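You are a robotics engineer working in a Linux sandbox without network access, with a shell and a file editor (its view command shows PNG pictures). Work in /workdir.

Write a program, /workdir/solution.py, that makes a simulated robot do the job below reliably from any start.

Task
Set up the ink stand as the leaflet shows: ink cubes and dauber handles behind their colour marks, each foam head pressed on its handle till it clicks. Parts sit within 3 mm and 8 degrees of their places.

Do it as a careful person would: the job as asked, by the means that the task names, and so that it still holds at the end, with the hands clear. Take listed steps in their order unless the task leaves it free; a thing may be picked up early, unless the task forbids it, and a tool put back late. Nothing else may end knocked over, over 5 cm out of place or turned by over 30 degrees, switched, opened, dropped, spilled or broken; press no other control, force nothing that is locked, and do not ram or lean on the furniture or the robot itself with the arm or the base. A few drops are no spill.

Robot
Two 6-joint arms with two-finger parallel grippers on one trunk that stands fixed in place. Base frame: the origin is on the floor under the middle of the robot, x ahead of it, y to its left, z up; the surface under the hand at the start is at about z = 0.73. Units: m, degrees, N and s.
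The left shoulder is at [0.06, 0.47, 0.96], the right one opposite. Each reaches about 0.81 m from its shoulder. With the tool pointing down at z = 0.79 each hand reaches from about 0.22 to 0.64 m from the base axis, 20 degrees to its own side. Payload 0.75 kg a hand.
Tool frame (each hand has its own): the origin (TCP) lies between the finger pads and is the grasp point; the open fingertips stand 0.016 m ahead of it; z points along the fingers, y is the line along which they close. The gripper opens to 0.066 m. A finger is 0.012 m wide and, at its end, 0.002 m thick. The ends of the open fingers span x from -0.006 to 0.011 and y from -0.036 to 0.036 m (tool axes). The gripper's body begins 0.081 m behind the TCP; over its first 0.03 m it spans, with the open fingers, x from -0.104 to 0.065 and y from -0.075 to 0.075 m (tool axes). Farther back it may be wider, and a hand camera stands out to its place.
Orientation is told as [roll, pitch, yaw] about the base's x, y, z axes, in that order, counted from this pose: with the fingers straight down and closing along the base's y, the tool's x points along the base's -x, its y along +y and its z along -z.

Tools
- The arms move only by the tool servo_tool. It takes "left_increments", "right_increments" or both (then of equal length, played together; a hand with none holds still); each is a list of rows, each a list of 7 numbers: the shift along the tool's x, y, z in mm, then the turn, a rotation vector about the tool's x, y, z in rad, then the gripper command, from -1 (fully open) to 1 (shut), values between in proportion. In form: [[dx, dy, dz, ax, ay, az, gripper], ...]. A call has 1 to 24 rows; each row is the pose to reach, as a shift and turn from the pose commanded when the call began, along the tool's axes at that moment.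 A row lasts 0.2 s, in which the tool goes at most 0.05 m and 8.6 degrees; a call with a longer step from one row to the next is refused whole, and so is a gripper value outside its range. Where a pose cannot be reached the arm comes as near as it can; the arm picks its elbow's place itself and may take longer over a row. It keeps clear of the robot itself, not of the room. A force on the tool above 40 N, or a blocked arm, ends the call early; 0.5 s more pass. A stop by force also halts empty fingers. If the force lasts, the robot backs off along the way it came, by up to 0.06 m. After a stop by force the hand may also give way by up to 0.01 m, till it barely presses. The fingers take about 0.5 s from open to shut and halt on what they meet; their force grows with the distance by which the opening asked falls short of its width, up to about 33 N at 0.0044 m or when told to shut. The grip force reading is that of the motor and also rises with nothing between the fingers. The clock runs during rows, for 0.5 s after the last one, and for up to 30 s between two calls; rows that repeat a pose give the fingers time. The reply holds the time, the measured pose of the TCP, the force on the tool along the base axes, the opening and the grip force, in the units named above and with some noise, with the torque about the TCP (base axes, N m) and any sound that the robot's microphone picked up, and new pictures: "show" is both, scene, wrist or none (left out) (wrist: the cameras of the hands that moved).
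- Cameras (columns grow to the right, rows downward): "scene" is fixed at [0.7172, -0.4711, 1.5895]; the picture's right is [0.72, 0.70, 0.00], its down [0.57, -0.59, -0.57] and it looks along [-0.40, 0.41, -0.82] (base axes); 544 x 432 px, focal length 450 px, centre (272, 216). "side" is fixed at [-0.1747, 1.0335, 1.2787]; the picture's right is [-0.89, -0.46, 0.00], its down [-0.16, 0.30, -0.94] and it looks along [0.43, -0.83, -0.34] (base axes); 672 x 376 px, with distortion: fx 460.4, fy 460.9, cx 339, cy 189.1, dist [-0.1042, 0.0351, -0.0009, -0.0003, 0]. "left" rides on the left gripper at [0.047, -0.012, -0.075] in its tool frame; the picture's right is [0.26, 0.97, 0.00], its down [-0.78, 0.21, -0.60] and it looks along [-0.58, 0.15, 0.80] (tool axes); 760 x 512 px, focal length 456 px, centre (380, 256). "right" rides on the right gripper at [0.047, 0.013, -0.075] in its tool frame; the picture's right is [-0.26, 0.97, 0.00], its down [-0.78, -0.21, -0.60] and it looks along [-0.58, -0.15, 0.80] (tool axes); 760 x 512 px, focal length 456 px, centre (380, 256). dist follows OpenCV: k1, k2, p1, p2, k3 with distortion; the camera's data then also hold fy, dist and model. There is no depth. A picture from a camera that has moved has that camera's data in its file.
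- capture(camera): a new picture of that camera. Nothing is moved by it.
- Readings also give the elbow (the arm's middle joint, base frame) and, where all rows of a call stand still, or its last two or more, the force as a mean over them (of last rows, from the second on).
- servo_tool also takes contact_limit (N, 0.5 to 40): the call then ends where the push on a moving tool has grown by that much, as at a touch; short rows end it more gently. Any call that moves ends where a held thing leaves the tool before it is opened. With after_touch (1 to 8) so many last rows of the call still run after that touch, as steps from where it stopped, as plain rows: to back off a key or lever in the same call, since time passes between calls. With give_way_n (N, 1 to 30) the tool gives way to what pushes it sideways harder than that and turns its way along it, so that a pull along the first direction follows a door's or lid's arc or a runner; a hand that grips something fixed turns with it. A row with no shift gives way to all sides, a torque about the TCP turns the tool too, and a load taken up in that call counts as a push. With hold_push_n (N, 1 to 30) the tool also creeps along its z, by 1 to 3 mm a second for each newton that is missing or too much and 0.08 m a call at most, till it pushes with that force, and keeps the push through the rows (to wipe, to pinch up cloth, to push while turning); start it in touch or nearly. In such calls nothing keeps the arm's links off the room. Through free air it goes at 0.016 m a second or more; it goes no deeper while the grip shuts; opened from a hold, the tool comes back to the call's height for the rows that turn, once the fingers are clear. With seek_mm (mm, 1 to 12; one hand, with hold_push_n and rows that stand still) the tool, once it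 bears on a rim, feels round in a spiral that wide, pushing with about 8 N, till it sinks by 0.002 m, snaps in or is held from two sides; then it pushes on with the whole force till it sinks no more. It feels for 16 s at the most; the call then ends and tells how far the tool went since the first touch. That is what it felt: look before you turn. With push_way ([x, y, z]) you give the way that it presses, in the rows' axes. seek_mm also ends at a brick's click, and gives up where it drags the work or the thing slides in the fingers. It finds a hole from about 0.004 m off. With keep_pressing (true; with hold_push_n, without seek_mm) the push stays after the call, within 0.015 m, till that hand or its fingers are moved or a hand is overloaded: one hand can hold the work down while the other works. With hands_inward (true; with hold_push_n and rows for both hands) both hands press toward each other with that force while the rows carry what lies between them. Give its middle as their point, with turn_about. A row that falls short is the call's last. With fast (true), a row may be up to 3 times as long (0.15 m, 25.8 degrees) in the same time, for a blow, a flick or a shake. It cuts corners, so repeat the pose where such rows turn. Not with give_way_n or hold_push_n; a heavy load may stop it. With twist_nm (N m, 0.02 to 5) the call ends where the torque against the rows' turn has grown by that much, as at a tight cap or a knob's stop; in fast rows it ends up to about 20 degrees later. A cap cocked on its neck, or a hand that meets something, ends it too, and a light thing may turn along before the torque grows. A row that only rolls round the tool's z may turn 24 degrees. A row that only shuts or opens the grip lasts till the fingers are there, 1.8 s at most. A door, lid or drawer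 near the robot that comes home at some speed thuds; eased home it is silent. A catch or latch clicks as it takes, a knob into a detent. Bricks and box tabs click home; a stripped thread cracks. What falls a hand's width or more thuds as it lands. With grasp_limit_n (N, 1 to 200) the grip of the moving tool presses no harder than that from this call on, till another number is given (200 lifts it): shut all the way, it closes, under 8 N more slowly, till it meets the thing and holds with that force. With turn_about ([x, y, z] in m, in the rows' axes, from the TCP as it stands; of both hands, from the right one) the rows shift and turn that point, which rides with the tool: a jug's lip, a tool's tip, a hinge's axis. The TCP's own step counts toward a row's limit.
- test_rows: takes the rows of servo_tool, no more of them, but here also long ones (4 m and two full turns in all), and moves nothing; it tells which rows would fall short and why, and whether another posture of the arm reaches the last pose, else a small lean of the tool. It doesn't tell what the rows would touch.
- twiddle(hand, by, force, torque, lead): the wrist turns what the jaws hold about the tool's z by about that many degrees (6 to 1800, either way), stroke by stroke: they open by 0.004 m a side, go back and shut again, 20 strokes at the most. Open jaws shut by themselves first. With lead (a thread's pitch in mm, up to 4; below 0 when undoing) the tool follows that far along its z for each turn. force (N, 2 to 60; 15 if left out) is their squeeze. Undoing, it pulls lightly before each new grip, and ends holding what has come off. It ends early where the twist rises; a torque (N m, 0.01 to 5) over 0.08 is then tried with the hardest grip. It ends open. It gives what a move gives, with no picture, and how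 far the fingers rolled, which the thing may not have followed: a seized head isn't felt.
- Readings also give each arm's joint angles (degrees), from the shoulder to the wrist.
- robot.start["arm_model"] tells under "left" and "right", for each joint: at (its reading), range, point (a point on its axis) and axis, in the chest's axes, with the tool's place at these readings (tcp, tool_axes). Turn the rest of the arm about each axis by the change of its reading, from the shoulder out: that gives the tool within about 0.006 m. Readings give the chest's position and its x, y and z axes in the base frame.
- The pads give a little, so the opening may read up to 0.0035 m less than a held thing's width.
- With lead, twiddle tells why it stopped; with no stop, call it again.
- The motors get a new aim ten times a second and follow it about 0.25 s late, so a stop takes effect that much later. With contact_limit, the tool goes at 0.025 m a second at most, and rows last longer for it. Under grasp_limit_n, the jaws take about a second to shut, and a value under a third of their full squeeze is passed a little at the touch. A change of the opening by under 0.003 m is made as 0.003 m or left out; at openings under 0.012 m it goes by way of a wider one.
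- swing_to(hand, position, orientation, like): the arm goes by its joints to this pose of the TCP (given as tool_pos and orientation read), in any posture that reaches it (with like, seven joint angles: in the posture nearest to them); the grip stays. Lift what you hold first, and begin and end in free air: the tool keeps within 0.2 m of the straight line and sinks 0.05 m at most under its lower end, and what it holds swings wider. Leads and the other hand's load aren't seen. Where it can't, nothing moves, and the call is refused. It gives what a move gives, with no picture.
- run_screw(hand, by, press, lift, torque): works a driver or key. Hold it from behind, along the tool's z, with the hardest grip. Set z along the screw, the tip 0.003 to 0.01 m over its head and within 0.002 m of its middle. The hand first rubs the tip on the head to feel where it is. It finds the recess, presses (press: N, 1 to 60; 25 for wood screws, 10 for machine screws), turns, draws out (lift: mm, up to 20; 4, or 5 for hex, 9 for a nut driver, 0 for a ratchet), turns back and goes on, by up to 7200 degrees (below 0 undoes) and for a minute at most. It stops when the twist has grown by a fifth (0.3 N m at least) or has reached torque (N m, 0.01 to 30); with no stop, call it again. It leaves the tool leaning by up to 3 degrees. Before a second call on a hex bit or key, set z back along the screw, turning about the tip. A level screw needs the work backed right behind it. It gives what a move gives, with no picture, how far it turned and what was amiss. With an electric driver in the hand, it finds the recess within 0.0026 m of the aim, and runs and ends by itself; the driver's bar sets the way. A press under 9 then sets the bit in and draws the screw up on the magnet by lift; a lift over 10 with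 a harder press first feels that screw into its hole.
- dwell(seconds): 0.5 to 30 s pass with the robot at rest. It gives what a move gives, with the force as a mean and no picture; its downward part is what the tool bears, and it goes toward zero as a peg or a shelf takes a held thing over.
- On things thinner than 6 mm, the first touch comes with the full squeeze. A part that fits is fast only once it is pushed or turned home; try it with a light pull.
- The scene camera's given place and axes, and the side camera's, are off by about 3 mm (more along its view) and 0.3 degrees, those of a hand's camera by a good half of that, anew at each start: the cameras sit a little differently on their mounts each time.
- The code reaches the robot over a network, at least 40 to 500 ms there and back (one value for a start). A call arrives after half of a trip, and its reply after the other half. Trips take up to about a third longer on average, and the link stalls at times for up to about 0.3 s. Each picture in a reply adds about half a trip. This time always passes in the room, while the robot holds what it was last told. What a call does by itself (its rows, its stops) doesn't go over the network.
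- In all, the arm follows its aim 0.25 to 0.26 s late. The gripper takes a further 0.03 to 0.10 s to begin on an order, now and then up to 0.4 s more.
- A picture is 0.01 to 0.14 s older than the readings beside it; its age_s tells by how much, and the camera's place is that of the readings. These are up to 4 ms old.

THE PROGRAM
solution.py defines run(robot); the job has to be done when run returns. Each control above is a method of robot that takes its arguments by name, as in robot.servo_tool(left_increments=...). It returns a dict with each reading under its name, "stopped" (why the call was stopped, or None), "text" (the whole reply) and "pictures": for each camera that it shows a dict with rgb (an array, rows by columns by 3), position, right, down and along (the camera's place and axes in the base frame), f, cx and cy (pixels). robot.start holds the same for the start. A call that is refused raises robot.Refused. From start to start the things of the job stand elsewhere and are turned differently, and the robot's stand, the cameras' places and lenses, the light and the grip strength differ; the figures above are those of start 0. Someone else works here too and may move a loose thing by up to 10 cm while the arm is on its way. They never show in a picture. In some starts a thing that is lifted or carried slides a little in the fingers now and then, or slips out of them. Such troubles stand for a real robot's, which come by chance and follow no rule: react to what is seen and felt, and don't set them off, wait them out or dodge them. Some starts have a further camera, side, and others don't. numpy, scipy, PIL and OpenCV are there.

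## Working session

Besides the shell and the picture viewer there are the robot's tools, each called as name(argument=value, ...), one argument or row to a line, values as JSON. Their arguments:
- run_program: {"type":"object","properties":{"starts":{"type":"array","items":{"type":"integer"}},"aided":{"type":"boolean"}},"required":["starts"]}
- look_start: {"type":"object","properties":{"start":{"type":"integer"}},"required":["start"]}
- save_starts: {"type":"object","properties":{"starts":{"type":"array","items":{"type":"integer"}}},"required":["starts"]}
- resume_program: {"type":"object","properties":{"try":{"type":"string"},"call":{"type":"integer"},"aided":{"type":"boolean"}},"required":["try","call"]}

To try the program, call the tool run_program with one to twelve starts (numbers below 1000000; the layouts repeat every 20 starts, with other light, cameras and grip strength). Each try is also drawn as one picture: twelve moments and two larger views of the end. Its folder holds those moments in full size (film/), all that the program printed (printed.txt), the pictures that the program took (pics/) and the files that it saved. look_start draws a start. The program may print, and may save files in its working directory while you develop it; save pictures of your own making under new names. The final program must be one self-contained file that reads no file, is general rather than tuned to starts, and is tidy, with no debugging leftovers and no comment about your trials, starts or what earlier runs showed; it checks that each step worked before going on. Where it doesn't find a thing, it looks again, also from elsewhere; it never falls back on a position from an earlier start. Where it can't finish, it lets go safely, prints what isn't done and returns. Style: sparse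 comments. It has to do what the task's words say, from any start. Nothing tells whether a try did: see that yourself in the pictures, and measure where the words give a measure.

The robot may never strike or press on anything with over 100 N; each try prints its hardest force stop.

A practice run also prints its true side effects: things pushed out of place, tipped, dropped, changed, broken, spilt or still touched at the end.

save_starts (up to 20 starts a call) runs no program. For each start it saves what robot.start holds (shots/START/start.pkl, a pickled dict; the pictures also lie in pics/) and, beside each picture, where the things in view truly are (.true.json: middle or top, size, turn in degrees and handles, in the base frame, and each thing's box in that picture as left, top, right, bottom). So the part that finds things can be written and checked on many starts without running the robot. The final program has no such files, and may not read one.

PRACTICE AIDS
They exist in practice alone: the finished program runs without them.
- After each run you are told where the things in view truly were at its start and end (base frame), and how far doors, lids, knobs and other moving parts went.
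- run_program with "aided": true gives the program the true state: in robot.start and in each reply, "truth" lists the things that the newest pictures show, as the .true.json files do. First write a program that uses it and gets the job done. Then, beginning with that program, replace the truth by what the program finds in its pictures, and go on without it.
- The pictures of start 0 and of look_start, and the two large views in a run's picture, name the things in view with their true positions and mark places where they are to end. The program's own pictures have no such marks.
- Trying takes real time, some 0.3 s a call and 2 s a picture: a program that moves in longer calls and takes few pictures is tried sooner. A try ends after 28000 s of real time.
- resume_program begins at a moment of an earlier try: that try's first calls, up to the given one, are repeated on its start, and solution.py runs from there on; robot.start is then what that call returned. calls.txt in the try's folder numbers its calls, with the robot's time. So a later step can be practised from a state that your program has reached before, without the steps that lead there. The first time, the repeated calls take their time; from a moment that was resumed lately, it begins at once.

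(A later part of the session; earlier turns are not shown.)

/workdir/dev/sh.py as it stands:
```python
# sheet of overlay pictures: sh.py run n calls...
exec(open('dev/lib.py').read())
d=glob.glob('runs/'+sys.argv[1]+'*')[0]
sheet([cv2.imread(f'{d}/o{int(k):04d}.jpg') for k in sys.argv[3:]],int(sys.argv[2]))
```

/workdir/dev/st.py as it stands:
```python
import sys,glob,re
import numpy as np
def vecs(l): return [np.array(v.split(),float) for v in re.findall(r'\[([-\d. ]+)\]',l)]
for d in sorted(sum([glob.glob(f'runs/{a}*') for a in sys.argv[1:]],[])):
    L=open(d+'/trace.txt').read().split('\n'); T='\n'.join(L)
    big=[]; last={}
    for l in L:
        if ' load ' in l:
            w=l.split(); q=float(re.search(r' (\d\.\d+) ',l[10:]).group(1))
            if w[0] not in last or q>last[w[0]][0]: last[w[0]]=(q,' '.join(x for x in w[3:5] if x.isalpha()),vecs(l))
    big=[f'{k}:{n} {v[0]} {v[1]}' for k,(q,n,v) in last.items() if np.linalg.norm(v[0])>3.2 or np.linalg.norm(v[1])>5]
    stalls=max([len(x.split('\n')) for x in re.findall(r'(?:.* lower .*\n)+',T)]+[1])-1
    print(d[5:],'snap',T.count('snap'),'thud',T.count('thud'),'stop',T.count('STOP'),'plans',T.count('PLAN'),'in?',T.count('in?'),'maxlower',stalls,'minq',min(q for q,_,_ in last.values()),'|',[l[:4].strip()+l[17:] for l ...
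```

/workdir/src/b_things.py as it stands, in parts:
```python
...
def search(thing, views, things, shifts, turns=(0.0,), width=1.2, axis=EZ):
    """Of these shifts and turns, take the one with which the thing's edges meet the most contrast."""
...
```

run_program(
  starts=[50,51,53,54,56,57,58,61,63,67,64,65],
)

```text
start 50: the program ran to its end; ended at 917 s after 491 calls; force stops 0; side effects: none; picture: runs/023_start50/film.png
truly, at the start (base frame, m): ink stand base middle [0.48, -0.07, 0.765], turned -90.0 degrees; dauber rail middle [0.345, -0.07, 0.745], turned -90.0 degrees; ink cube middle [0.329, 0.206, 0.75], turned -83.0 degrees; dauber handle middle [0.432, 0.138, 0.775], turned -90.0 degrees; ink cube middle [0.524, 0.269, 0.75], turned -83.0 degrees; dauber handle middle [0.529, 0.206, 0.775], turned -90.0 degrees; ink cube middle [0.339, 0.271, 0.75], turned -95.0 degrees; dauber handle middle [0.343, 0.139, 0.775], turned -90.0 degrees; ink cube middle [0.429, -0.348, 0.75], turned -82.0 degrees; dauber handle middle [0.521, -0.412, 0.775], turned -90.0 degrees; ink cube middle [0.531, -0.345, 0.75], turned -103.0 degrees; dauber handle middle [0.336, -0.342, 0.775], turned -90.0 degrees; ink cube middle [0.338, -0.409, 0.75], turned -95.0 degrees; dauber handle middle [0.429, -0.409, 0.775], turned -90.0 degrees; foam head middle [0.531, 0.137, 0.751], turned -90.0 degrees; foam head middle [0.424, 0.205, 0.751], turned -90.0 degrees
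truly, at the end (base frame, m): ink stand base middle [0.48, -0.07, 0.765], turned -90.0 degrees; dauber rail middle [0.516, -0.07, 0.781], turned -90.0 degrees; ink cube middle [0.457, 0.045, 0.768], turned -91.0 degrees; dauber handle middle [0.516, 0.044, 0.793], turned -102.0 degrees; ink cube middle [0.457, -0.001, 0.768], turned -90.0 degrees; dauber handle middle [0.516, -0.001, 0.793], turned -121.0 degrees; ink cube middle [0.457, -0.047, 0.768], turned -90.0 degrees; dauber handle middle [0.517, -0.048, 0.793], turned -107.0 degrees; ink cube middle [0.456, -0.092, 0.768], turned -90.0 degrees; dauber handle middle [0.516, -0.093, 0.793], turned -77.0 degrees; ink cube middle [0.457, -0.139, 0.768], turned -90.0 degrees; dauber handle middle [0.515, -0.14, 0.793], turned -73.0 degrees; ink cube middle [0.456, -0.185, 0.768], turned -90.0 degrees; dauber handle middle [0.516, -0.186, 0.793], turned -61.0 degrees; foam head middle [0.516, 0.044, 0.835], turned -82.0 degrees; foam head middle [0.516, -0.001, 0.835], turned -87.0 degrees
The ink stand is set up.

start 51: the program ran to its end; ended at 1041 s after 503 calls; force stops 0; side effects: none; picture: runs/023_start51/film.png
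truly, at the start (base frame, m): ink stand base middle [0.53, -0.02, 0.765], turned -90.0 degrees; dauber rail middle [0.395, -0.02, 0.745], turned -90.0 degrees; ink cube middle [0.379, 0.256, 0.75], turned -83.0 degrees; dauber handle middle [0.482, 0.188, 0.775], turned -90.0 degrees; ink cube middle [0.574, 0.319, 0.75], turned -83.0 degrees; dauber handle middle [0.58, 0.256, 0.775], turned -90.0 degrees; ink cube middle [0.389, 0.321, 0.75], turned -95.0 degrees; dauber handle middle [0.393, 0.189, 0.775], turned -90.0 degrees; ink cube middle [0.479, -0.298, 0.75], turned -82.0 degrees; dauber handle middle [0.571, -0.362, 0.775], turned -90.0 degrees; ink cube middle [0.581, -0.295, 0.75], turned -103.0 degrees; dauber handle middle [0.386, -0.292, 0.775], turned -90.0 degrees; ink cube middle [0.388, -0.359, 0.75], turned -95.0 degrees; dauber handle middle [0.479, -0.359, 0.775], turned -90.0 degrees; foam head middle [0.573, 0.189, 0.751], turned -33.0 degrees; foam head middle [0.474, 0.255, 0.751], turned -90.0 degrees
truly, at the end (base frame, m): ink stand base middle [0.518, -0.01, 0.765], turned -93.0 degrees; dauber rail middle [0.554, -0.012, 0.781], turned -93.0 degrees; ink cube middle [0.501, 0.106, 0.768], turned -94.0 degrees; dauber handle middle [0.56, 0.103, 0.793], turned -89.0 degrees; ink cube middle [0.498, 0.06, 0.768], turned -93.0 degrees; dauber handle middle [0.558, 0.057, 0.793], turned -78.0 degrees; ink cube middle [0.496, 0.014, 0.768], turned -93.0 degrees; dauber handle middle [0.555, 0.011, 0.793], turned -89.0 degrees; ink cube middle [0.493, -0.031, 0.768], turned -93.0 degrees; dauber handle middle [0.553, -0.035, 0.793], turned -59.0 degrees; ink cube middle [0.49, -0.077, 0.768], turned -93.0 degrees; dauber handle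 middle [0.55, -0.08, 0.793], turned -80.0 degrees; ink cube middle [0.487, -0.123, 0.768], turned -93.0 degrees; dauber handle middle [0.548, -0.127, 0.793], turned -66.0 degrees; foam head middle [0.56, 0.103, 0.835], turned 1.0 degrees; foam head middle [0.558, 0.057, 0.835], turned -97.0 degrees
The ink stand is set up.

start 53: the program ran to its end; ended at 833 s after 451 calls; force stops 0; side effects: none; picture: runs/023_start53/film.png
truly, at the start (base frame, m): ink stand base middle [0.43, -0.029, 0.765], turned -90.0 degrees; dauber rail middle [0.295, -0.03, 0.745], turned -90.0 degrees; ink cube middle [0.277, 0.245, 0.75], turned -83.0 degrees; dauber handle middle [0.381, 0.178, 0.775], turned -90.0 degrees; ink cube middle [0.472, 0.31, 0.75], turned -83.0 degrees; dauber handle middle [0.477, 0.247, 0.775], turned -90.0 degrees; ink cube middle [0.286, 0.311, 0.75], turned -95.0 degrees; dauber handle middle [0.291, 0.178, 0.775], turned -90.0 degrees; ink cube middle [0.38, -0.308, 0.75], turned -82.0 degrees; dauber handle middle [0.473, -0.371, 0.775], turned -90.0 degrees; ink cube middle [0.483, -0.304, 0.75], turned -102.0 degrees; dauber handle middle [0.287, -0.303, 0.775], turned -90.0 degrees; ink cube middle [0.29, -0.369, 0.75], turned -95.0 degrees; dauber handle middle [0.38, -0.369, 0.775], turned -90.0 degrees; foam head middle [0.479, 0.178, 0.751], turned -90.0 degrees; foam head middle [0.356, 0.232, 0.751], turned -177.0 degrees
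truly, at the end (base frame, m): ink stand base middle [0.43, -0.029, 0.765], turned -90.0 degrees; dauber rail middle [0.465, -0.029, 0.781], turned -90.0 degrees; ink cube middle [0.405, 0.085, 0.768], turned -90.0 degrees; dauber handle middle [0.464, 0.086, 0.793], turned -100.0 degrees; ink cube middle [0.461, 0.216, 0.75], turned -76.0 degrees; dauber handle middle [0.465, 0.04, 0.793], turned -118.0 degrees; ink cube middle [0.406, -0.007, 0.768], turned -90.0 degrees; dauber handle middle [0.465, -0.006, 0.793], turned -99.0 degrees; ink cube middle [0.406, -0.052, 0.768], turned -89.0 degrees; dauber handle middle [0.465, -0.052, 0.793], turned -65.0 degrees; ink cube middle [0.406, -0.098, 0.768], turned -90.0 degrees; dauber handle middle [0.466, -0.098, 0.793], turned -76.0 degrees; ink cube middle [0.406, -0.144, 0.768], turned -89.0 degrees; dauber handle middle [0.466, -0.144, 0.793], turned -80.0 degrees; foam head middle [0.464, 0.086, 0.835], turned -70.0 degrees; foam head middle [0.465, 0.04, 0.835], turned 176.0 degrees
the orange cube is not where it was
not everything is seen in its place
The ink stand is set up.

start 54: the program ran to its end; ended at 797 s after 441 calls; force stops 0; side effects: none; picture: runs/023_start54/film.png
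truly, at the start (base frame, m): ink stand base middle [0.48, -0.02, 0.765], turned -90.0 degrees; dauber rail middle [0.307, 0.002, 0.745], turned 111.0 degrees; ink cube middle [0.329, 0.256, 0.75], turned -83.0 degrees; dauber handle middle [0.432, 0.188, 0.775], turned -90.0 degrees; ink cube middle [0.524, 0.319, 0.75], turned -83.0 degrees; dauber handle middle [0.53, 0.256, 0.775], turned -90.0 degrees; ink cube middle [0.339, 0.321, 0.75], turned -95.0 degrees; dauber handle middle [0.343, 0.189, 0.775], turned -90.0 degrees; ink cube middle [0.429, -0.298, 0.75], turned -82.0 degrees; dauber handle middle [0.539, -0.372, 0.775], turned 152.0 degrees; ink cube middle [0.531, -0.295, 0.75], turned -103.0 degrees; dauber handle middle [0.336, -0.292, 0.775], turned -90.0 degrees; ink cube middle [0.338, -0.359, 0.75], turned -95.0 degrees; dauber handle middle [0.429, -0.359, 0.775], turned -90.0 degrees; foam head middle [0.531, 0.187, 0.751], turned -90.0 degrees; foam head middle [0.424, 0.255, 0.751], turned -90.0 degrees
truly, at the end (base frame, m): ink stand base middle [0.48, -0.02, 0.765], turned -90.0 degrees; dauber rail middle [0.516, -0.02, 0.781], turned 90.0 degrees; ink cube middle [0.456, 0.095, 0.768], turned -90.0 degrees; dauber handle middle [0.516, 0.095, 0.793], turned -81.0 degrees; ink cube middle [0.456, 0.049, 0.768], turned -90.0 degrees; dauber handle middle [0.516, 0.049, 0.793], turned -100.0 degrees; ink cube middle [0.456, 0.003, 0.768], turned -90.0 degrees; dauber handle middle [0.515, 0.003, 0.793], turned -93.0 degrees; ink cube middle [0.457, -0.043, 0.768], turned -90.0 degrees; dauber handle middle [0.516, -0.043, 0.793], turned -178.0 degrees; ink cube middle [0.457, -0.088, 0.768], turned -90.0 degrees; dauber handle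 middle [0.516, -0.089, 0.793], turned -81.0 degrees; ink cube middle [0.456, -0.135, 0.768], turned -90.0 degrees; dauber handle middle [0.517, -0.135, 0.793], turned -75.0 degrees; foam head middle [0.516, 0.095, 0.835], turned -76.0 degrees; foam head middle [0.516, 0.049, 0.835], turned -116.0 degrees
The ink stand is set up.

start 56: the program ran to its end; ended at 890 s after 465 calls; force stops 0; side effects: none; picture: runs/023_start56/film.png
truly, at the start (base frame, m): ink stand base middle [0.429, -0.029, 0.765], turned -90.0 degrees; dauber rail middle [0.294, -0.029, 0.745], turned -90.0 degrees; ink cube middle [0.277, 0.247, 0.75], turned -83.0 degrees; dauber handle middle [0.394, 0.182, 0.775], turned -177.0 degrees; ink cube middle [0.473, 0.311, 0.75], turned -83.0 degrees; dauber handle middle [0.478, 0.247, 0.775], turned -90.0 degrees; ink cube middle [0.287, 0.312, 0.75], turned -95.0 degrees; dauber handle middle [0.291, 0.18, 0.775], turned -90.0 degrees; ink cube middle [0.378, -0.306, 0.75], turned -82.0 degrees; dauber handle middle [0.47, -0.37, 0.775], turned -90.0 degrees; ink cube middle [0.494, -0.3, 0.75], turned -15.0 degrees; dauber handle middle [0.285, -0.301, 0.775], turned -90.0 degrees; ink cube middle [0.287, -0.368, 0.75], turned -95.0 degrees; dauber handle middle [0.378, -0.368, 0.775], turned -90.0 degrees; foam head middle [0.479, 0.178, 0.751], turned -90.0 degrees; foam head middle [0.372, 0.247, 0.751], turned -90.0 degrees
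truly, at the end (base frame, m): ink stand base middle [0.429, -0.028, 0.765], turned -90.0 degrees; dauber rail middle [0.464, -0.029, 0.781], turned -90.0 degrees; ink cube middle [0.405, 0.086, 0.768], turned -90.0 degrees; dauber handle middle [0.464, 0.087, 0.793], turned -177.0 degrees; ink cube middle [0.404, 0.041, 0.768], turned -90.0 degrees; dauber handle middle [0.465, 0.04, 0.793], turned -100.0 degrees; ink cube middle [0.405, -0.006, 0.768], turned -90.0 degrees; dauber handle middle [0.464, -0.005, 0.793], turned -100.0 degrees; ink cube middle [0.404, -0.051, 0.768], turned -91.0 degrees; dauber handle middle [0.464, -0.052, 0.793], turned -81.0 degrees; ink cube middle [0.404, -0.098, 0.768], turned 0.0 degrees; dauber handle middle [0.464, -0.098, 0.793], turned -85.0 degrees; ink cube middle [0.404, -0.144, 0.768], turned -89.0 degrees; dauber handle middle [0.464, -0.143, 0.793], turned -81.0 degrees; foam head middle [0.464, 0.087, 0.835], turned -73.0 degrees; foam head middle [0.465, 0.04, 0.835], turned -100.0 degrees
The ink stand is set up.

start 57: the program ran to its end; ended at 899 s after 478 calls; force stops 0; side effects: none; picture: runs/023_start57/film.png
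truly, at the start (base frame, m): ink stand base middle [0.47, -0.038, 0.765], turned -88.0 degrees; dauber rail middle [0.311, -0.039, 0.745], turned -78.0 degrees; ink cube middle [0.311, 0.233, 0.75], turned -82.0 degrees; dauber handle middle [0.416, 0.168, 0.775], turned -88.0 degrees; ink cube middle [0.505, 0.302, 0.75], turned -82.0 degrees; dauber handle middle [0.512, 0.239, 0.775], turned -88.0 degrees; ink cube middle [0.319, 0.299, 0.75], turned -94.0 degrees; dauber handle middle [0.327, 0.166, 0.775], turned -88.0 degrees; ink cube middle [0.427, -0.317, 0.75], turned -80.0 degrees; dauber handle middle [0.521, -0.379, 0.775], turned -88.0 degrees; ink cube middle [0.529, -0.312, 0.75], turned -101.0 degrees; dauber handle middle [0.333, -0.314, 0.775], turned -88.0 degrees; ink cube middle [0.337, -0.381, 0.75], turned -94.0 degrees; dauber handle middle [0.428, -0.379, 0.775], turned -88.0 degrees; foam head middle [0.515, 0.17, 0.751], turned -88.0 degrees; foam head middle [0.406, 0.235, 0.751], turned -88.0 degrees
truly, at the end (base frame, m): ink stand base middle [0.47, -0.038, 0.765], turned -88.0 degrees; dauber rail middle [0.506, -0.037, 0.781], turned -88.0 degrees; ink cube middle [0.443, 0.076, 0.768], turned -89.0 degrees; dauber handle middle [0.502, 0.078, 0.793], turned -78.0 degrees; ink cube middle [0.444, 0.03, 0.768], turned -88.0 degrees; dauber handle middle [0.504, 0.032, 0.793], turned -93.0 degrees; ink cube middle [0.446, -0.015, 0.768], turned -88.0 degrees; dauber handle middle [0.505, -0.014, 0.793], turned -89.0 degrees; ink cube middle [0.446, -0.061, 0.768], turned -88.0 degrees; dauber handle middle [0.507, -0.06, 0.793], turned -66.0 degrees; ink cube middle [0.448, -0.107, 0.768], turned -88.0 degrees; dauber handle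 middle [0.507, -0.106, 0.793], turned -75.0 degrees; ink cube middle [0.449, -0.154, 0.768], turned -88.0 degrees; dauber handle middle [0.509, -0.153, 0.793], turned -83.0 degrees; foam head middle [0.502, 0.078, 0.835], turned -61.0 degrees; foam head middle [0.504, 0.032, 0.835], turned -120.0 degrees
the rail is not where it was
the left hand cannot reach
The ink stand is set up.

start 58: the program ran to its end; ended at 815 s after 438 calls; force stops 0; side effects: none; picture: runs/023_start58/film.png
truly, at the start (base frame, m): ink stand base middle [0.43, -0.02, 0.765], turned -90.0 degrees; dauber rail middle [0.262, -0.031, 0.745], turned -98.0 degrees; ink cube middle [0.279, 0.256, 0.75], turned -83.0 degrees; dauber handle middle [0.382, 0.188, 0.775], turned -90.0 degrees; ink cube middle [0.474, 0.319, 0.75], turned -83.0 degrees; dauber handle middle [0.479, 0.256, 0.775], turned -90.0 degrees; ink cube middle [0.289, 0.321, 0.75], turned -95.0 degrees; dauber handle middle [0.293, 0.189, 0.775], turned -90.0 degrees; ink cube middle [0.379, -0.298, 0.75], turned -82.0 degrees; dauber handle middle [0.471, -0.362, 0.775], turned -90.0 degrees; ink cube middle [0.481, -0.295, 0.75], turned -103.0 degrees; dauber handle middle [0.3, -0.309, 0.775], turned 143.0 degrees; ink cube middle [0.288, -0.359, 0.75], turned -95.0 degrees; dauber handle middle [0.379, -0.359, 0.775], turned -90.0 degrees; foam head middle [0.479, 0.201, 0.751], turned 122.0 degrees; foam head middle [0.355, 0.239, 0.751], turned 95.0 degrees
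truly, at the end (base frame, m): ink stand base middle [0.43, -0.02, 0.765], turned -90.0 degrees; dauber rail middle [0.466, -0.02, 0.781], turned -90.0 degrees; ink cube middle [0.406, 0.096, 0.768], turned -90.0 degrees; dauber handle middle [0.466, 0.096, 0.793], turned -85.0 degrees; ink cube middle [0.405, 0.049, 0.768], turned -90.0 degrees; dauber handle middle [0.466, 0.049, 0.793], turned -104.0 degrees; ink cube middle [0.406, 0.003, 0.768], turned -90.0 degrees; dauber handle middle [0.466, 0.004, 0.793], turned -92.0 degrees; ink cube middle [0.406, -0.043, 0.768], turned -90.0 degrees; dauber handle middle [0.466, -0.043, 0.793], turned -80.0 degrees; ink cube middle [0.407, -0.088, 0.768], turned -90.0 degrees; dauber handle middle [0.467, -0.089, 0.793], turned 153.0 degrees; ink cube middle [0.407, -0.134, 0.768], turned -90.0 degrees; dauber handle middle [0.466, -0.135, 0.793], turned -73.0 degrees; foam head middle [0.466, 0.096, 0.835], turned 123.0 degrees; foam head middle [0.466, 0.049, 0.835], turned 71.0 degrees
The ink stand is set up.

start 61: the program ran to its end; ended at 992 s after 571 calls; force stops 0; side effects: none; picture: runs/023_start61/film.png
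truly, at the start (base frame, m): ink stand base middle [0.58, -0.12, 0.765], turned -90.0 degrees; dauber rail middle [0.445, -0.12, 0.745], turned -90.0 degrees; ink cube middle [0.429, 0.156, 0.75], turned -83.0 degrees; dauber handle middle [0.532, 0.088, 0.775], turned -90.0 degrees; ink cube middle [0.624, 0.219, 0.75], turned -83.0 degrees; dauber handle middle [0.63, 0.156, 0.775], turned -90.0 degrees; ink cube middle [0.439, 0.221, 0.75], turned -95.0 degrees; dauber handle middle [0.443, 0.089, 0.775], turned -90.0 degrees; ink cube middle [0.529, -0.398, 0.75], turned -82.0 degrees; dauber handle middle [0.621, -0.462, 0.775], turned -90.0 degrees; ink cube middle [0.631, -0.395, 0.75], turned -103.0 degrees; dauber handle middle [0.436, -0.392, 0.775], turned -90.0 degrees; ink cube middle [0.424, -0.459, 0.75], turned -19.0 degrees; dauber handle middle [0.529, -0.459, 0.775], turned -90.0 degrees; foam head middle [0.631, 0.087, 0.751], turned -90.0 degrees; foam head middle [0.524, 0.155, 0.751], turned -90.0 degrees
truly, at the end (base frame, m): ink stand base middle [0.556, -0.124, 0.765], turned -91.0 degrees; dauber rail middle [0.592, -0.125, 0.781], turned -91.0 degrees; ink cube middle [0.535, -0.009, 0.768], turned -92.0 degrees; dauber handle middle [0.595, -0.01, 0.793], turned -89.0 degrees; ink cube middle [0.534, -0.054, 0.768], turned -91.0 degrees; dauber handle middle [0.594, -0.056, 0.793], turned -92.0 degrees; ink cube middle [0.532, -0.1, 0.768], turned 179.0 degrees; dauber handle middle [0.592, -0.102, 0.793], turned -97.0 degrees; ink cube middle [0.531, -0.146, 0.768], turned -91.0 degrees; dauber handle middle [0.591, -0.148, 0.793], turned -79.0 degrees; ink cube middle [0.53, -0.192, 0.768], turned -91.0 degrees; dauber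 handle middle [0.589, -0.195, 0.793], turned -67.0 degrees; ink cube middle [0.528, -0.239, 0.768], turned -1.0 degrees; dauber handle middle [0.59, -0.24, 0.793], turned -75.0 degrees; foam head middle [0.595, -0.01, 0.835], turned -97.0 degrees; foam head middle [0.594, -0.056, 0.835], turned -135.0 degrees
The ink stand is set up.

start 63: the program ran to its end; ended at 1122 s after 568 calls; force stops 0; side effects: none; picture: runs/023_start63/film.png
truly, at the start (base frame, m): ink stand base middle [0.404, -0.037, 0.765], turned 96.0 degrees; dauber rail middle [0.292, -0.034, 0.745], turned -89.0 degrees; ink cube middle [0.272, 0.242, 0.75], turned -83.0 degrees; dauber handle middle [0.377, 0.175, 0.775], turned -89.0 degrees; ink cube middle [0.467, 0.308, 0.75], turned -83.0 degrees; dauber handle middle [0.473, 0.244, 0.775], turned -89.0 degrees; ink cube middle [0.282, 0.307, 0.75], turned -95.0 degrees; dauber handle middle [0.287, 0.175, 0.775], turned -89.0 degrees; ink cube middle [0.378, -0.31, 0.75], turned -81.0 degrees; dauber handle middle [0.472, -0.373, 0.775], turned -89.0 degrees; ink cube middle [0.481, -0.307, 0.75], turned -102.0 degrees; dauber handle middle [0.285, -0.306, 0.775], turned -89.0 degrees; ink cube middle [0.288, -0.372, 0.75], turned -95.0 degrees; dauber handle middle [0.379, -0.372, 0.775], turned -89.0 degrees; foam head middle [0.475, 0.175, 0.751], turned -89.0 degrees; foam head middle [0.367, 0.243, 0.751], turned -89.0 degrees
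truly, at the end (base frame, m): ink stand base middle [0.404, -0.037, 0.765], turned 96.0 degrees; dauber rail middle [0.368, -0.041, 0.781], turned -85.0 degrees; ink cube middle [0.439, -0.149, 0.768], turned -84.0 degrees; dauber handle middle [0.379, -0.156, 0.793], turned -66.0 degrees; ink cube middle [0.435, -0.103, 0.768], turned -84.0 degrees; dauber handle middle [0.375, -0.11, 0.793], turned -125.0 degrees; ink cube middle [0.43, -0.057, 0.768], turned -84.0 degrees; dauber handle middle [0.371, -0.064, 0.793], turned -96.0 degrees; ink cube middle [0.425, -0.012, 0.768], turned -84.0 degrees; dauber handle middle [0.366, -0.019, 0.793], turned -76.0 degrees; ink cube middle [0.421, 0.034, 0.768], turned -83.0 degrees; dauber handle middle [0.361, 0.027, 0.793], turned -68.0 degrees; ink cube middle [0.416, 0.079, 0.768], turned -84.0 degrees; dauber handle middle [0.357, 0.073, 0.793], turned -33.0 degrees; foam head middle [0.379, -0.156, 0.835], turned -64.0 degrees; foam head middle [0.375, -0.11, 0.835], turned -79.0 degrees
no way to take the blue cube to its place
The ink stand is set up.

start 67: the program ran to its end; ended at 1000 s after 536 calls; force stops 0; side effects: none; picture: runs/023_start67/film.png
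truly, at the start (base frame, m): ink stand base middle [0.58, -0.02, 0.765], turned -90.0 degrees; dauber rail middle [0.445, -0.02, 0.745], turned -90.0 degrees; ink cube middle [0.429, 0.256, 0.75], turned -83.0 degrees; dauber handle middle [0.532, 0.188, 0.775], turned -90.0 degrees; ink cube middle [0.624, 0.319, 0.75], turned -83.0 degrees; dauber handle middle [0.63, 0.256, 0.775], turned -90.0 degrees; ink cube middle [0.439, 0.321, 0.75], turned -95.0 degrees; dauber handle middle [0.443, 0.189, 0.775], turned -90.0 degrees; ink cube middle [0.529, -0.298, 0.75], turned -82.0 degrees; dauber handle middle [0.621, -0.362, 0.775], turned -90.0 degrees; ink cube middle [0.631, -0.295, 0.75], turned -103.0 degrees; dauber handle middle [0.436, -0.292, 0.775], turned -90.0 degrees; ink cube middle [0.438, -0.359, 0.75], turned -95.0 degrees; dauber handle middle [0.529, -0.359, 0.775], turned -90.0 degrees; foam head middle [0.631, 0.187, 0.751], turned -90.0 degrees; foam head middle [0.524, 0.255, 0.751], turned -90.0 degrees
truly, at the end (base frame, m): ink stand base middle [0.538, -0.02, 0.765], turned -96.0 degrees; dauber rail middle [0.574, -0.024, 0.781], turned -96.0 degrees; ink cube middle [0.527, 0.097, 0.768], turned -96.0 degrees; dauber handle middle [0.586, 0.091, 0.793], turned -84.0 degrees; ink cube middle [0.521, 0.052, 0.768], turned -96.0 degrees; dauber handle middle [0.581, 0.045, 0.793], turned -94.0 degrees; ink cube middle [0.517, 0.005, 0.768], turned -96.0 degrees; dauber handle middle [0.577, -0.001, 0.793], turned -66.0 degrees; ink cube middle [0.512, -0.04, 0.768], turned -96.0 degrees; dauber handle middle [0.572, -0.046, 0.793], turned -59.0 degrees; ink cube middle [0.508, -0.086, 0.768], turned -96.0 degrees; dauber handle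 middle [0.567, -0.092, 0.793], turned -66.0 degrees; ink cube middle [0.502, -0.132, 0.768], turned -96.0 degrees; dauber handle middle [0.561, -0.139, 0.793], turned -61.0 degrees; foam head middle [0.586, 0.091, 0.835], turned -91.0 degrees; foam head middle [0.581, 0.045, 0.835], turned -108.0 degrees
The ink stand is set up.

start 64: the program ran to its end; ended at 937 s after 528 calls; force stops 0; side effects: none; picture: runs/023_start64/film.png
truly, at the start (base frame, m): ink stand base middle [0.524, -0.127, 0.765], turned -89.0 degrees; dauber rail middle [0.389, -0.129, 0.745], turned -89.0 degrees; ink cube middle [0.375, 0.139, 0.75], turned -23.0 degrees; dauber handle middle [0.473, 0.08, 0.775], turned -89.0 degrees; ink cube middle [0.563, 0.213, 0.75], turned -83.0 degrees; dauber handle middle [0.569, 0.15, 0.775], turned -89.0 degrees; ink cube middle [0.378, 0.212, 0.75], turned -95.0 degrees; dauber handle middle [0.383, 0.08, 0.775], turned -89.0 degrees; ink cube middle [0.476, -0.405, 0.75], turned -81.0 degrees; dauber handle middle [0.57, -0.468, 0.775], turned -89.0 degrees; ink cube middle [0.579, -0.401, 0.75], turned -102.0 degrees; dauber handle middle [0.383, -0.401, 0.775], turned -89.0 degrees; ink cube middle [0.386, -0.468, 0.75], turned -94.0 degrees; dauber handle middle [0.477, -0.467, 0.775], turned -89.0 degrees; foam head middle [0.587, 0.09, 0.751], turned -61.0 degrees; foam head middle [0.464, 0.148, 0.751], turned -89.0 degrees
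truly, at the end (base frame, m): ink stand base middle [0.524, -0.127, 0.765], turned -89.0 degrees; dauber rail middle [0.56, -0.126, 0.781], turned -89.0 degrees; ink cube middle [0.499, -0.012, 0.768], turned 1.0 degrees; dauber handle middle [0.558, -0.01, 0.793], turned -85.0 degrees; ink cube middle [0.5, -0.057, 0.768], turned -89.0 degrees; dauber handle middle [0.559, -0.057, 0.793], turned -80.0 degrees; ink cube middle [0.5, -0.104, 0.768], turned -89.0 degrees; dauber handle middle [0.559, -0.102, 0.793], turned -102.0 degrees; ink cube middle [0.5, -0.15, 0.768], turned -89.0 degrees; dauber handle middle [0.561, -0.149, 0.793], turned -52.0 degrees; ink cube middle [0.501, -0.196, 0.768], turned -89.0 degrees; dauber handle middle [0.561, -0.195, 0.793], turned -77.0 degrees; ink cube middle [0.501, -0.243, 0.768], turned -89.0 degrees; dauber handle middle [0.562, -0.241, 0.793], turned -59.0 degrees; foam head middle [0.558, -0.01, 0.835], turned -75.0 degrees; foam head middle [0.559, -0.057, 0.835], turned -105.0 degrees
the yellow head is not where it was
The ink stand is set up.

start 65: the program ran to its end; ended at 864 s after 501 calls; force stops 0; side effects: none; picture: runs/023_start65/film.png
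truly, at the start (base frame, m): ink stand base middle [0.531, -0.019, 0.765], turned -90.0 degrees; dauber rail middle [0.396, -0.019, 0.745], turned -90.0 degrees; ink cube middle [0.38, 0.257, 0.75], turned -83.0 degrees; dauber handle middle [0.484, 0.189, 0.775], turned -90.0 degrees; ink cube middle [0.576, 0.32, 0.75], turned -83.0 degrees; dauber handle middle [0.581, 0.257, 0.775], turned -90.0 degrees; ink cube middle [0.391, 0.323, 0.75], turned -96.0 degrees; dauber handle middle [0.394, 0.19, 0.775], turned -90.0 degrees; ink cube middle [0.48, -0.296, 0.75], turned -82.0 degrees; dauber handle middle [0.572, -0.361, 0.775], turned -90.0 degrees; ink cube middle [0.582, -0.294, 0.75], turned -103.0 degrees; dauber handle middle [0.387, -0.291, 0.775], turned -90.0 degrees; ink cube middle [0.389, -0.357, 0.75], turned -95.0 degrees; dauber handle middle [0.48, -0.358, 0.775], turned -90.0 degrees; foam head middle [0.583, 0.188, 0.751], turned -90.0 degrees; foam head middle [0.463, 0.24, 0.751], turned -168.0 degrees
truly, at the end (base frame, m): ink stand base middle [0.513, -0.036, 0.765], turned -90.0 degrees; dauber rail middle [0.549, -0.036, 0.781], turned -90.0 degrees; ink cube middle [0.49, 0.079, 0.768], turned -90.0 degrees; dauber handle middle [0.55, 0.079, 0.793], turned -83.0 degrees; ink cube middle [0.49, 0.033, 0.768], turned -91.0 degrees; dauber handle middle [0.549, 0.033, 0.793], turned -135.0 degrees; ink cube middle [0.49, -0.012, 0.768], turned -90.0 degrees; dauber handle middle [0.55, -0.013, 0.793], turned -77.0 degrees; ink cube middle [0.49, -0.058, 0.768], turned -90.0 degrees; dauber handle middle [0.549, -0.059, 0.793], turned -69.0 degrees; ink cube middle [0.489, -0.104, 0.768], turned -90.0 degrees; dauber handle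 middle [0.548, -0.106, 0.793], turned -81.0 degrees; ink cube middle [0.489, -0.151, 0.768], turned -90.0 degrees; dauber handle middle [0.548, -0.152, 0.793], turned -81.0 degrees; foam head middle [0.55, 0.079, 0.835], turned -101.0 degrees; foam head middle [0.549, 0.033, 0.835], turned 175.0 degrees
The ink stand is set up.
```

```bash
cd /workdir && python dev/st.py 023 | cut -c1-330
```

```text
023_start50 snap 6 thud 0 stop 0 plans 21 in? 19 maxlower 6 minq 0.64 | [] []
023_start51 snap 6 thud 0 stop 0 plans 20 in? 20 maxlower 11 minq 0.67 | [] ['136:yellow handle [ 3.   0.1 -2. ] [-0.   3.3  0. ]', '418:yellow cube [1.3 0.2 4.1] [-0.6  0.5 -0.1]']
023_start53 snap 6 thud 0 stop 0 plans 19 in? 18 maxlower 6 minq 0.67 | ['345 the orange cube is not where it was', '443 not everything is seen in its place'] []
023_start54 snap 6 thud 0 stop 0 plans 19 in? 19 maxlower 5 minq 0.67 | [] []
023_start56 snap 6 thud 0 stop 0 plans 19 in? 19 maxlower 8 minq 0.67 | [] []
023_start57 snap 6 thud 0 stop 0 plans 22 in? 19 maxlower 6 minq 0.72 | ['31 the rail is not where it was', '240 the left hand cannot reach'] []
023_start58 snap 6 thud 0 stop 0 plans 19 in? 19 maxlower 5 minq 0.65 | [] ['140:green handle [ 3.4  0.6 -0.5] [-0.5  3.1  0.1]']
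023_start61 snap 6 thud 0 stop 0 plans 26 in? 19 maxlower 5 minq 0.68 | [] ['370:orange head [-1.7  0.1  3.1] [-0.1  0.   0.1]', '417:red cube [ 4.1 -0.8 12.2] [ 0.3 26.7 -0.5]', '430:red cube [-14.2  -0.6  15.4] [ 0.2 18.8  0.1]']
023_start63 snap 6 thud 0 stop 0 plans 26 in? 19 maxlower 6 minq 0.7 | [] ['331:purple head [-0.5  0.   3.9] [-0.3  1.6  0.1]', '404:yellow cube [ 0.8 -0.4  3.4] [-0.   2.4 -0.3]']
023_start64 snap 6 thud 0 stop 0 plans 25 in? 19 maxlower 6 minq 0.66 | ['243 the yellow head is not where it was'] []
023_start65 snap 6 thud 0 stop 0 plans 23 in? 19 maxlower 6 minq 0.62 | [] []
023_start67 snap 6 thud 0 stop 0 plans 23 in? 19 maxlower 7 minq 0.63 | [] []
```

```bash
cd /workdir; awk '$1>=340 && $1<=356' runs/023_start53/trace.txt | grep -v settle | cut -c1-170; echo ...; awk '$1>=428' runs/023_start53/trace.txt | grep -v -E "settle|way" | cut -c1-150 | grep -E "orange cube|TROUBLE|missing|base"; ls runs/023_start53/o03[45]*.jpg runs/023_start53/o04[345]*.jpg
```

```text
 342  725   base 0.75 [ 0.1  0.  -0.1] [-0.  -0.1 -0. ] True
 342  725 seated red cube 0.78 167 [ 0.2 -0.7 -0.2] [-1.1  1.1 -0.5] (27, 1.12)
 342  725 checkpoint 342
 342  725 PLAN orange cube left hand 1.82 tilt 0.0 [ 2.5  0.  27. ] 54.0 to [406.1  49.4  18. ]
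 343  726   way left hand height 111.5 room 12.4
 345  730 target orange cube 0.18 190 [-0.1 -2.3  0. ] True
 345  730 target orange cube 0.19 177 [-0.1 -3.   0. ] True
 345  730 TROUBLE the orange cube is not where it was
 347  732   way left hand height 115.8 room 20.0
 349  735   way left hand height 207.7 room 20.0
 351  739   base 0.7 [0.  0.2 0.1] [-0.   0.1  0.1] True
 351  739 seated orange cube 0.88 20 [-1.   1.1 -1.3] [-0.1 -0.1  0.1] (64, 0.65)
 351  739 checkpoint 351
 351  739 PLAN yellow cube left hand 1.6 tilt 8.0 [ 1.1  0.  28.4] 54.0 to [406.    3.5  18. ]
 352  740   way left hand height 82.1 room 20.0
 354  744 target yellow cube 0.75 190 [-0. -0.  0.] True
...
 428  872   base 0.68 [-0.1 -0.1  0.2] [ 0. -0.  0.] True
 430  875   base 0.78 [0.2 0.1 0.1] [ 0.  -0.1 -0. ] True
 433  881   base 0.79 [-0.2  0.1 -0. ] [0.1 0.  0. ] True
 433  883 seated orange cube 0.3 257 [-1.5  1.4 -0.7] [ 0.2 -0.5  0.5] (62, 0.55)
 435  886   base 0.8 [ 0.1 -0.1 -0.1] [-0.1  0.  -0.1] True
 437  889   base 0.81 [ 0.1 -0.  -0.2] [-0.  -0.1  0. ] True
 439  892   base 0.8 [-0.2  0.2  0.3] [ 0.  0. -0.] True
 441  895   base 0.84 [-0.  -0.1  0.3] [ 0.  -0.   0.1] True
 443  898   base 0.75 [0.1 0.4 0.5] [ 0.   0.  -0.1] True
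 443  899 TROUBLE not everything is seen in its place
 447  904   base 0.89 [-0.3 -0.3  0. ] [ 0. -0. -0.] True
 449  908   base 0.83 [ 0.2 -0.1 -0.1] [-0.  0.  0.] True
 449  908 seated orange cube 0.56 156 [-0.9 -0.8  1. ] [-0.4  0.1  0.3] (62, 0.49)
runs/023_start53/o0342.jpg
runs/023_start53/o0345.jpg
runs/023_start53/o0351.jpg
runs/023_start53/o0354.jpg
runs/023_start53/o0430.jpg
runs/023_start53/o0433.jpg
runs/023_start53/o0435.jpg
runs/023_start53/o0437.jpg
runs/023_start53/o0439.jpg
runs/023_start53/o0441.jpg
runs/023_start53/o0443.jpg
runs/023_start53/o0449.jpg
```

```bash
cd /workdir && awk '$1>=405 && $1<=440' runs/023_start61/trace.txt | cut -c1-150; ls runs/023_start61/o04[0-3]*.jpg; echo; awk '$1>=226 && $1<=241' runs/023_start57/trace.txt | cut -c1-150
```

```text
 406  833 seated yellow head 0.77 89 [-0.5 -0.5 -0.3] [ 0.   0.1 -0. ] (79, 1.02)
 406  833 checkpoint 406
 406  833 PLAN red cube left hand 6.19 tilt 38.0 [-4.2  0.  30.4] 54.0 to [545.3  12.1  18. ]
 406  833   way right hand height 134.5 room 20.0
 408  838   way left hand height 81.1 room 20.0
 410  841 target red cube 0.63 174 [-0.3 -0.1  0. ] True
 411  842   settle [-0.  -0.1 -0.1] [-0.   0.1 -0. ]
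 412  843   settle [-0.   1.9 -1.2] [ 0.2 -0.   0.1]
 413  844   settle [-0.6  0.3 -1.1] [-0.1 -0.   0. ]
 414  845   settle [-0.1 -0.3  0.5] [ 0.  -0.1 -0.1]
 415  846 shut 0.0308 33.4
 415  846   way left hand height 96.1 room 20.0
 417  852   base 0.71 [-0.   0.5 -0.6] [-0.1 -0.1 -0.1] True
 417  852 load red cube 0.64 114 [ 0.2 -0.5 -0.3] [ 0.2  1.5 -0.5] [ 5.6 -0.3 13.4]
 417  852 load red cube 0.62 112 [ 0.1 -0.4 -0.1] [ 0.   1.3 -0.4] [ 5.5 -0.2 13.6]
 417  852 load red cube 0.68 125 [ 4.1 -0.8 12.2] [ 0.3 26.7 -0.5] [ 4.9 -0.6 31.8]
 418  854   settle [-1.9 -0.4 -1.2] [ 0.1  0.1 -0.1]
 419  855   settle [ 0.4 -1.4 -0.1] [-0.1 -0.  -0.1]
 420  857   settle [-0.   0.9 -1.7] [ 0.3  0.  -0.2]
 421  858   settle [-0.2 -0.8 -2.7] [ 0.1 -0.  -0.4]
 422  859   settle [-0.1  0.8 -1.7] [0.2 0.1 0.2]
 423  861   settle [-0.1  0.9  0.1] [ 0.2 -0.1 -0.2]
 424  862   settle [-0.5 -1.3  2. ] [-0.4  0.1  0. ]
 425  864   lower [0. 0.] [ 0.6 -0.5  6.5] [-8. 10.  4.]
 426  867   lower [0. 0.] [ 1.2 -0.6  6.4] [ 2. -4.  2.]
 427  869   lower [-1.4  0.8] [-1.9  0.3  4.6] [ 5. -7. -6.]
 428  871   lower [0. 0.] [-0.8 -1.   2.6] [-15.  21.   3.]
 429  873   lower [0. 0.] [-0.6 -1.1  0.4] [-2.  1.  5.]
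 430  876   base 0.66 [ 0.  -0.6 -0.3] [0.1 0.  0.2] True
 430  876 load red cube 0.66 93 [ 0.1  0.  -0.2] [-0.1  0.1 -0.2] [ 5.7 -0.2 13.2]
 430  876 load red cube 0.76 93 [-0.8  0.1 -0. ] [-0.3 -2.2  0. ] [ 5.3 -0.2 13. ]
 430  876 load red cube 0.78 53 [-14.2  -0.6  15.4] [ 0.2 18.8  0.1] [-12.2  -0.8  33. ]
 430  876 in? [-0.4 -0.8  0.9] [-0.2 -2.4  0.1] False
 433  881   base 0.73 [ 0.1  0.5 -0.6] [-0.1  0.1 -0. ] True
 433  881 seated red cube 0.67 155 [ 0.2 -0.5  0.1] [-0.8 -0.4 -0.7] (26, 0.72)
 433  882 checkpoint 433
 433  883 PLAN orange cube left hand 0.74 tilt 15.0 [-0.2  0.  29.3] 54.0 to [432.2  33.2   0. ]
 434  885   way left hand height 84.3 room 16.5
 436  888 target orange cube 0.85 169 [ 0.  -0.1  0. ] True
 437  889   settle [-0.2  0.7  0.5] [ 0.1  0.1 -0.5]
 438  890   settle [ 0.7  0.9 -0.4] [-0.1 -0.1  0.2]
 439  891   settle [ 0.5 -0.6  0.3] [-0.   0.1 -0.3]
 440  893 shut 0.0308 32.6
 440  893   way left hand height 94.5 room 20.0
runs/023_start61/o0403.jpg
runs/023_start61/o0406.jpg
runs/023_start61/o0410.jpg
runs/023_start61/o0417.jpg
runs/023_start61/o0430.jpg
runs/023_start61/o0433.jpg
runs/023_start61/o0436.jpg

 226  495   settle [0.6 0.3 0.3] [ 0.1  0.1 -0.1]
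 227  498   lower [0. 0.] [0.  0.3 2.7] [-9.  8. -2.]
 228  501   press 6 [-0.1  1.1 -1. ] [-8.  6.  3.] False
 229  504 SOUND ['heard: snap']
 229  504   press 10 [ 0.3  0.8 -2.8] [ 7. -6.  9.] True
 230  507   press 14 [ 0.3  0.9 -2.9] [ 1. -1. 12.] True
 232  514   base 0.76 [0.2 0.2 0.3] [-0.   0.1  0.1] True
 232  514 load orange head 0.79 47 [-0.   0.  -0.3] [-0.3 -0.9  0.1] [ 2.2  0.  13.9]
 232  514 in? [1.  0.7 1. ] [-0.6 -0.6  0.6] True
 235  519   base 0.81 [0.2 0.2 0.2] [-0.   0.1 -0. ] True
 235  519 seated orange head 0.85 88 [ 0.4 -0.6  0.2] [ 0.1  0.  -0. ] (51, 0.71)
 235  519 checkpoint 235
 235  519 PLAN yellow head left hand 2.69 tilt 26.0 [-2.8  0.  21.7] 50.8 to [506.  -16.6  84. ]
 236  521   way left hand height 123.4 room 16.2
 238  525 target yellow head 0.82 89 [ 0.1 -0.2 -0. ] True
 239  526   settle [ 0.2 -0.4 -0.2] [-0.1 -0.  -0.1]
 240  527   settle [-1.2  0.3 -0.5] [-0.   0.3  0.1]
 240  527 TROUBLE the left hand cannot reach
```

```bash
cd /workdir && grep -E "PLAN .* cube|checkpoint" runs/023_start63/trace.txt | tail -26 | cut -c1-120; python dev/sh.py 023_start53 2 351 449; cat runs/02[0-3]*/trace.txt | grep " seated " | python -c "
import sys,re,collections,numpy as np
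D=collections.defaultdict(list)
for l in sys.stdin:
    m=re.search(r'seated (\w+) ?([a-z]*) ([\d.]+) (\d+) .*\] (?:\((\d+), ([\d.]+)\)|None)',l)
    if m and m[2]: D[m[2],m[1] if m[1] in('orange','yellow') else 'other'].append((float(m[3]),int(m[4]),float(m[5] or 'nan'),float(m[6] or 'nan')))
np.set_printoptions(precision=2,suppress=True,linewidth=200)
for k in sorted(D):
    A=np.array(D[k]); print(k,len(A),'q',np.percentile(A[:,0],[0,2,10,50]),'n',np.percentile(A[:,1],[0,2,10,50]),'hue',np.nanpercentile(A[:,2],[0,5,50,95,100]),'sat',np.nanpercentile(A[:,3],[0,2,10,50]),np.isnan(A[:,3]).sum())
"
```

```text
 294  640 checkpoint 294
 319  690 checkpoint 319
 342  739 checkpoint 342
 362  785 checkpoint 362
 362  791 PLAN red cube left hand 1.61 tilt 0.0 [ 2.5  0.  27. ] 54.0 to [279.6  -3.8   0. ]
 378  818 checkpoint 378
 378  823 PLAN orange cube left hand 1.43 tilt 8.0 [ 1.1  0.  28.4] 54.0 to [279.6 -62.8   0. ]
 395  855 checkpoint 395
 395  858 PLAN yellow cube left hand 1.42 tilt 8.0 [ 1.1  0.  28.4] 54.0 to [279.6  55.2   0. ]
 409  883 checkpoint 409
 409  885 PLAN green cube right hand 5.07 tilt 0.0 [ 2.5  0.  27. ] 54.0 to [428.5  -0.3  18. ]
 427  918 checkpoint 427
 427  922 checkpoint 427
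 427  926 PLAN purple cube right hand 0.68 tilt 0.0 [ 2.5  0.  27. ] 54.0 to [ 279.6 -121.8    0. ]
 441  951 checkpoint 441
 441  951 PLAN red cube right hand 2.79 tilt 0.0 [ 2.5  0.  27. ] 54.0 to [ 440.4 -137.9   18. ]
 459  977 checkpoint 459
 459  978 PLAN orange cube right hand 2.98 tilt 0.0 [ 2.5  0.  27. ] 54.0 to [437.  -91.4  18. ]
 478 1004 checkpoint 478
 478 1005 PLAN yellow cube right hand 3.19 tilt 0.0 [ 2.5  0.  27. ] 54.0 to [433.1 -45.6  18. ]
 496 1030 checkpoint 496
 496 1034 PLAN purple cube left hand 4.86 tilt 21.0 [-1.2  0.  29.9] 54.0 to [421.1  91.9  18. ]
 520 1069 checkpoint 520
 520 1074 PLAN blue cube right hand 1.66 tilt 0.0 [ 2.5  0.  27. ] 54.0 to [279.6  -3.8   0. ]
 537 1100 checkpoint 537
 537 1100 PLAN blue cube left hand 2.71 tilt 0.0 [ 2.5  0.  27. ] 54.0 to [425.2  46.5  18. ]
('cube', 'orange') 84 q [0.   0.33 0.66 0.78] n [  0.    74.12 150.   167.  ] hue [50. 53. 56. 62. 64.] sat [0.49 0.53 0.64 0.99] 1
('cube', 'other') 347 q [0.   0.32 0.75 0.82] n [  0.   110.04 148.   167.  ] hue [ 21.    26.   165.5  323.85 340.  ] sat [0.15 0.4  0.48 0.61] 3
('cube', 'yellow') 83 q [0.31 0.67 0.72 0.79] n [143. 144. 151. 167.] hue [63. 73. 80. 85. 85.] sat [0.55 0.6  0.82 1.01] 0
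('handle', 'orange') 83 q [0.58 0.63 0.66 0.75] n [ 40.    53.92  98.2  128.  ] hue [55.   56.65 60.   63.   63.  ] sat [1.11 1.23 1.31 1.42] 9
('handle', 'other') 336 q [0.   0.61 0.66 0.74] n [  0.   47.7  84.  120. ] hue [ 25.  28. 142. 322. 334.] sat [0.51 0.55 0.61 0.7 ] 115
('handle', 'yellow') 82 q [0.58 0.61 0.66 0.74] n [ 50.    64.68  98.1  127.  ] hue [77. 79. 80. 83. 84.] sat [1.07 1.16 1.46 1.6 ] 5
('head', 'orange') 86 q [0.6  0.64 0.69 0.77] n [63.  71.7 79.5 89. ] hue [43. 46. 50. 53. 54.] sat [0.54 0.54 0.59 0.72] 0
('head', 'other') 335 q [0.   0.55 0.71 0.77] n [ 0.   59.36 86.   88.  ] hue [ 16.  23. 168. 319. 333.] sat [0.25 0.28 0.31 0.39] 4
('head', 'yellow') 83 q [0.   0.64 0.7  0.77] n [ 0.   53.56 76.6  89.  ] hue [69. 74. 78. 81. 82.] sat [0.46 0.51 0.59 0.77] 1
```

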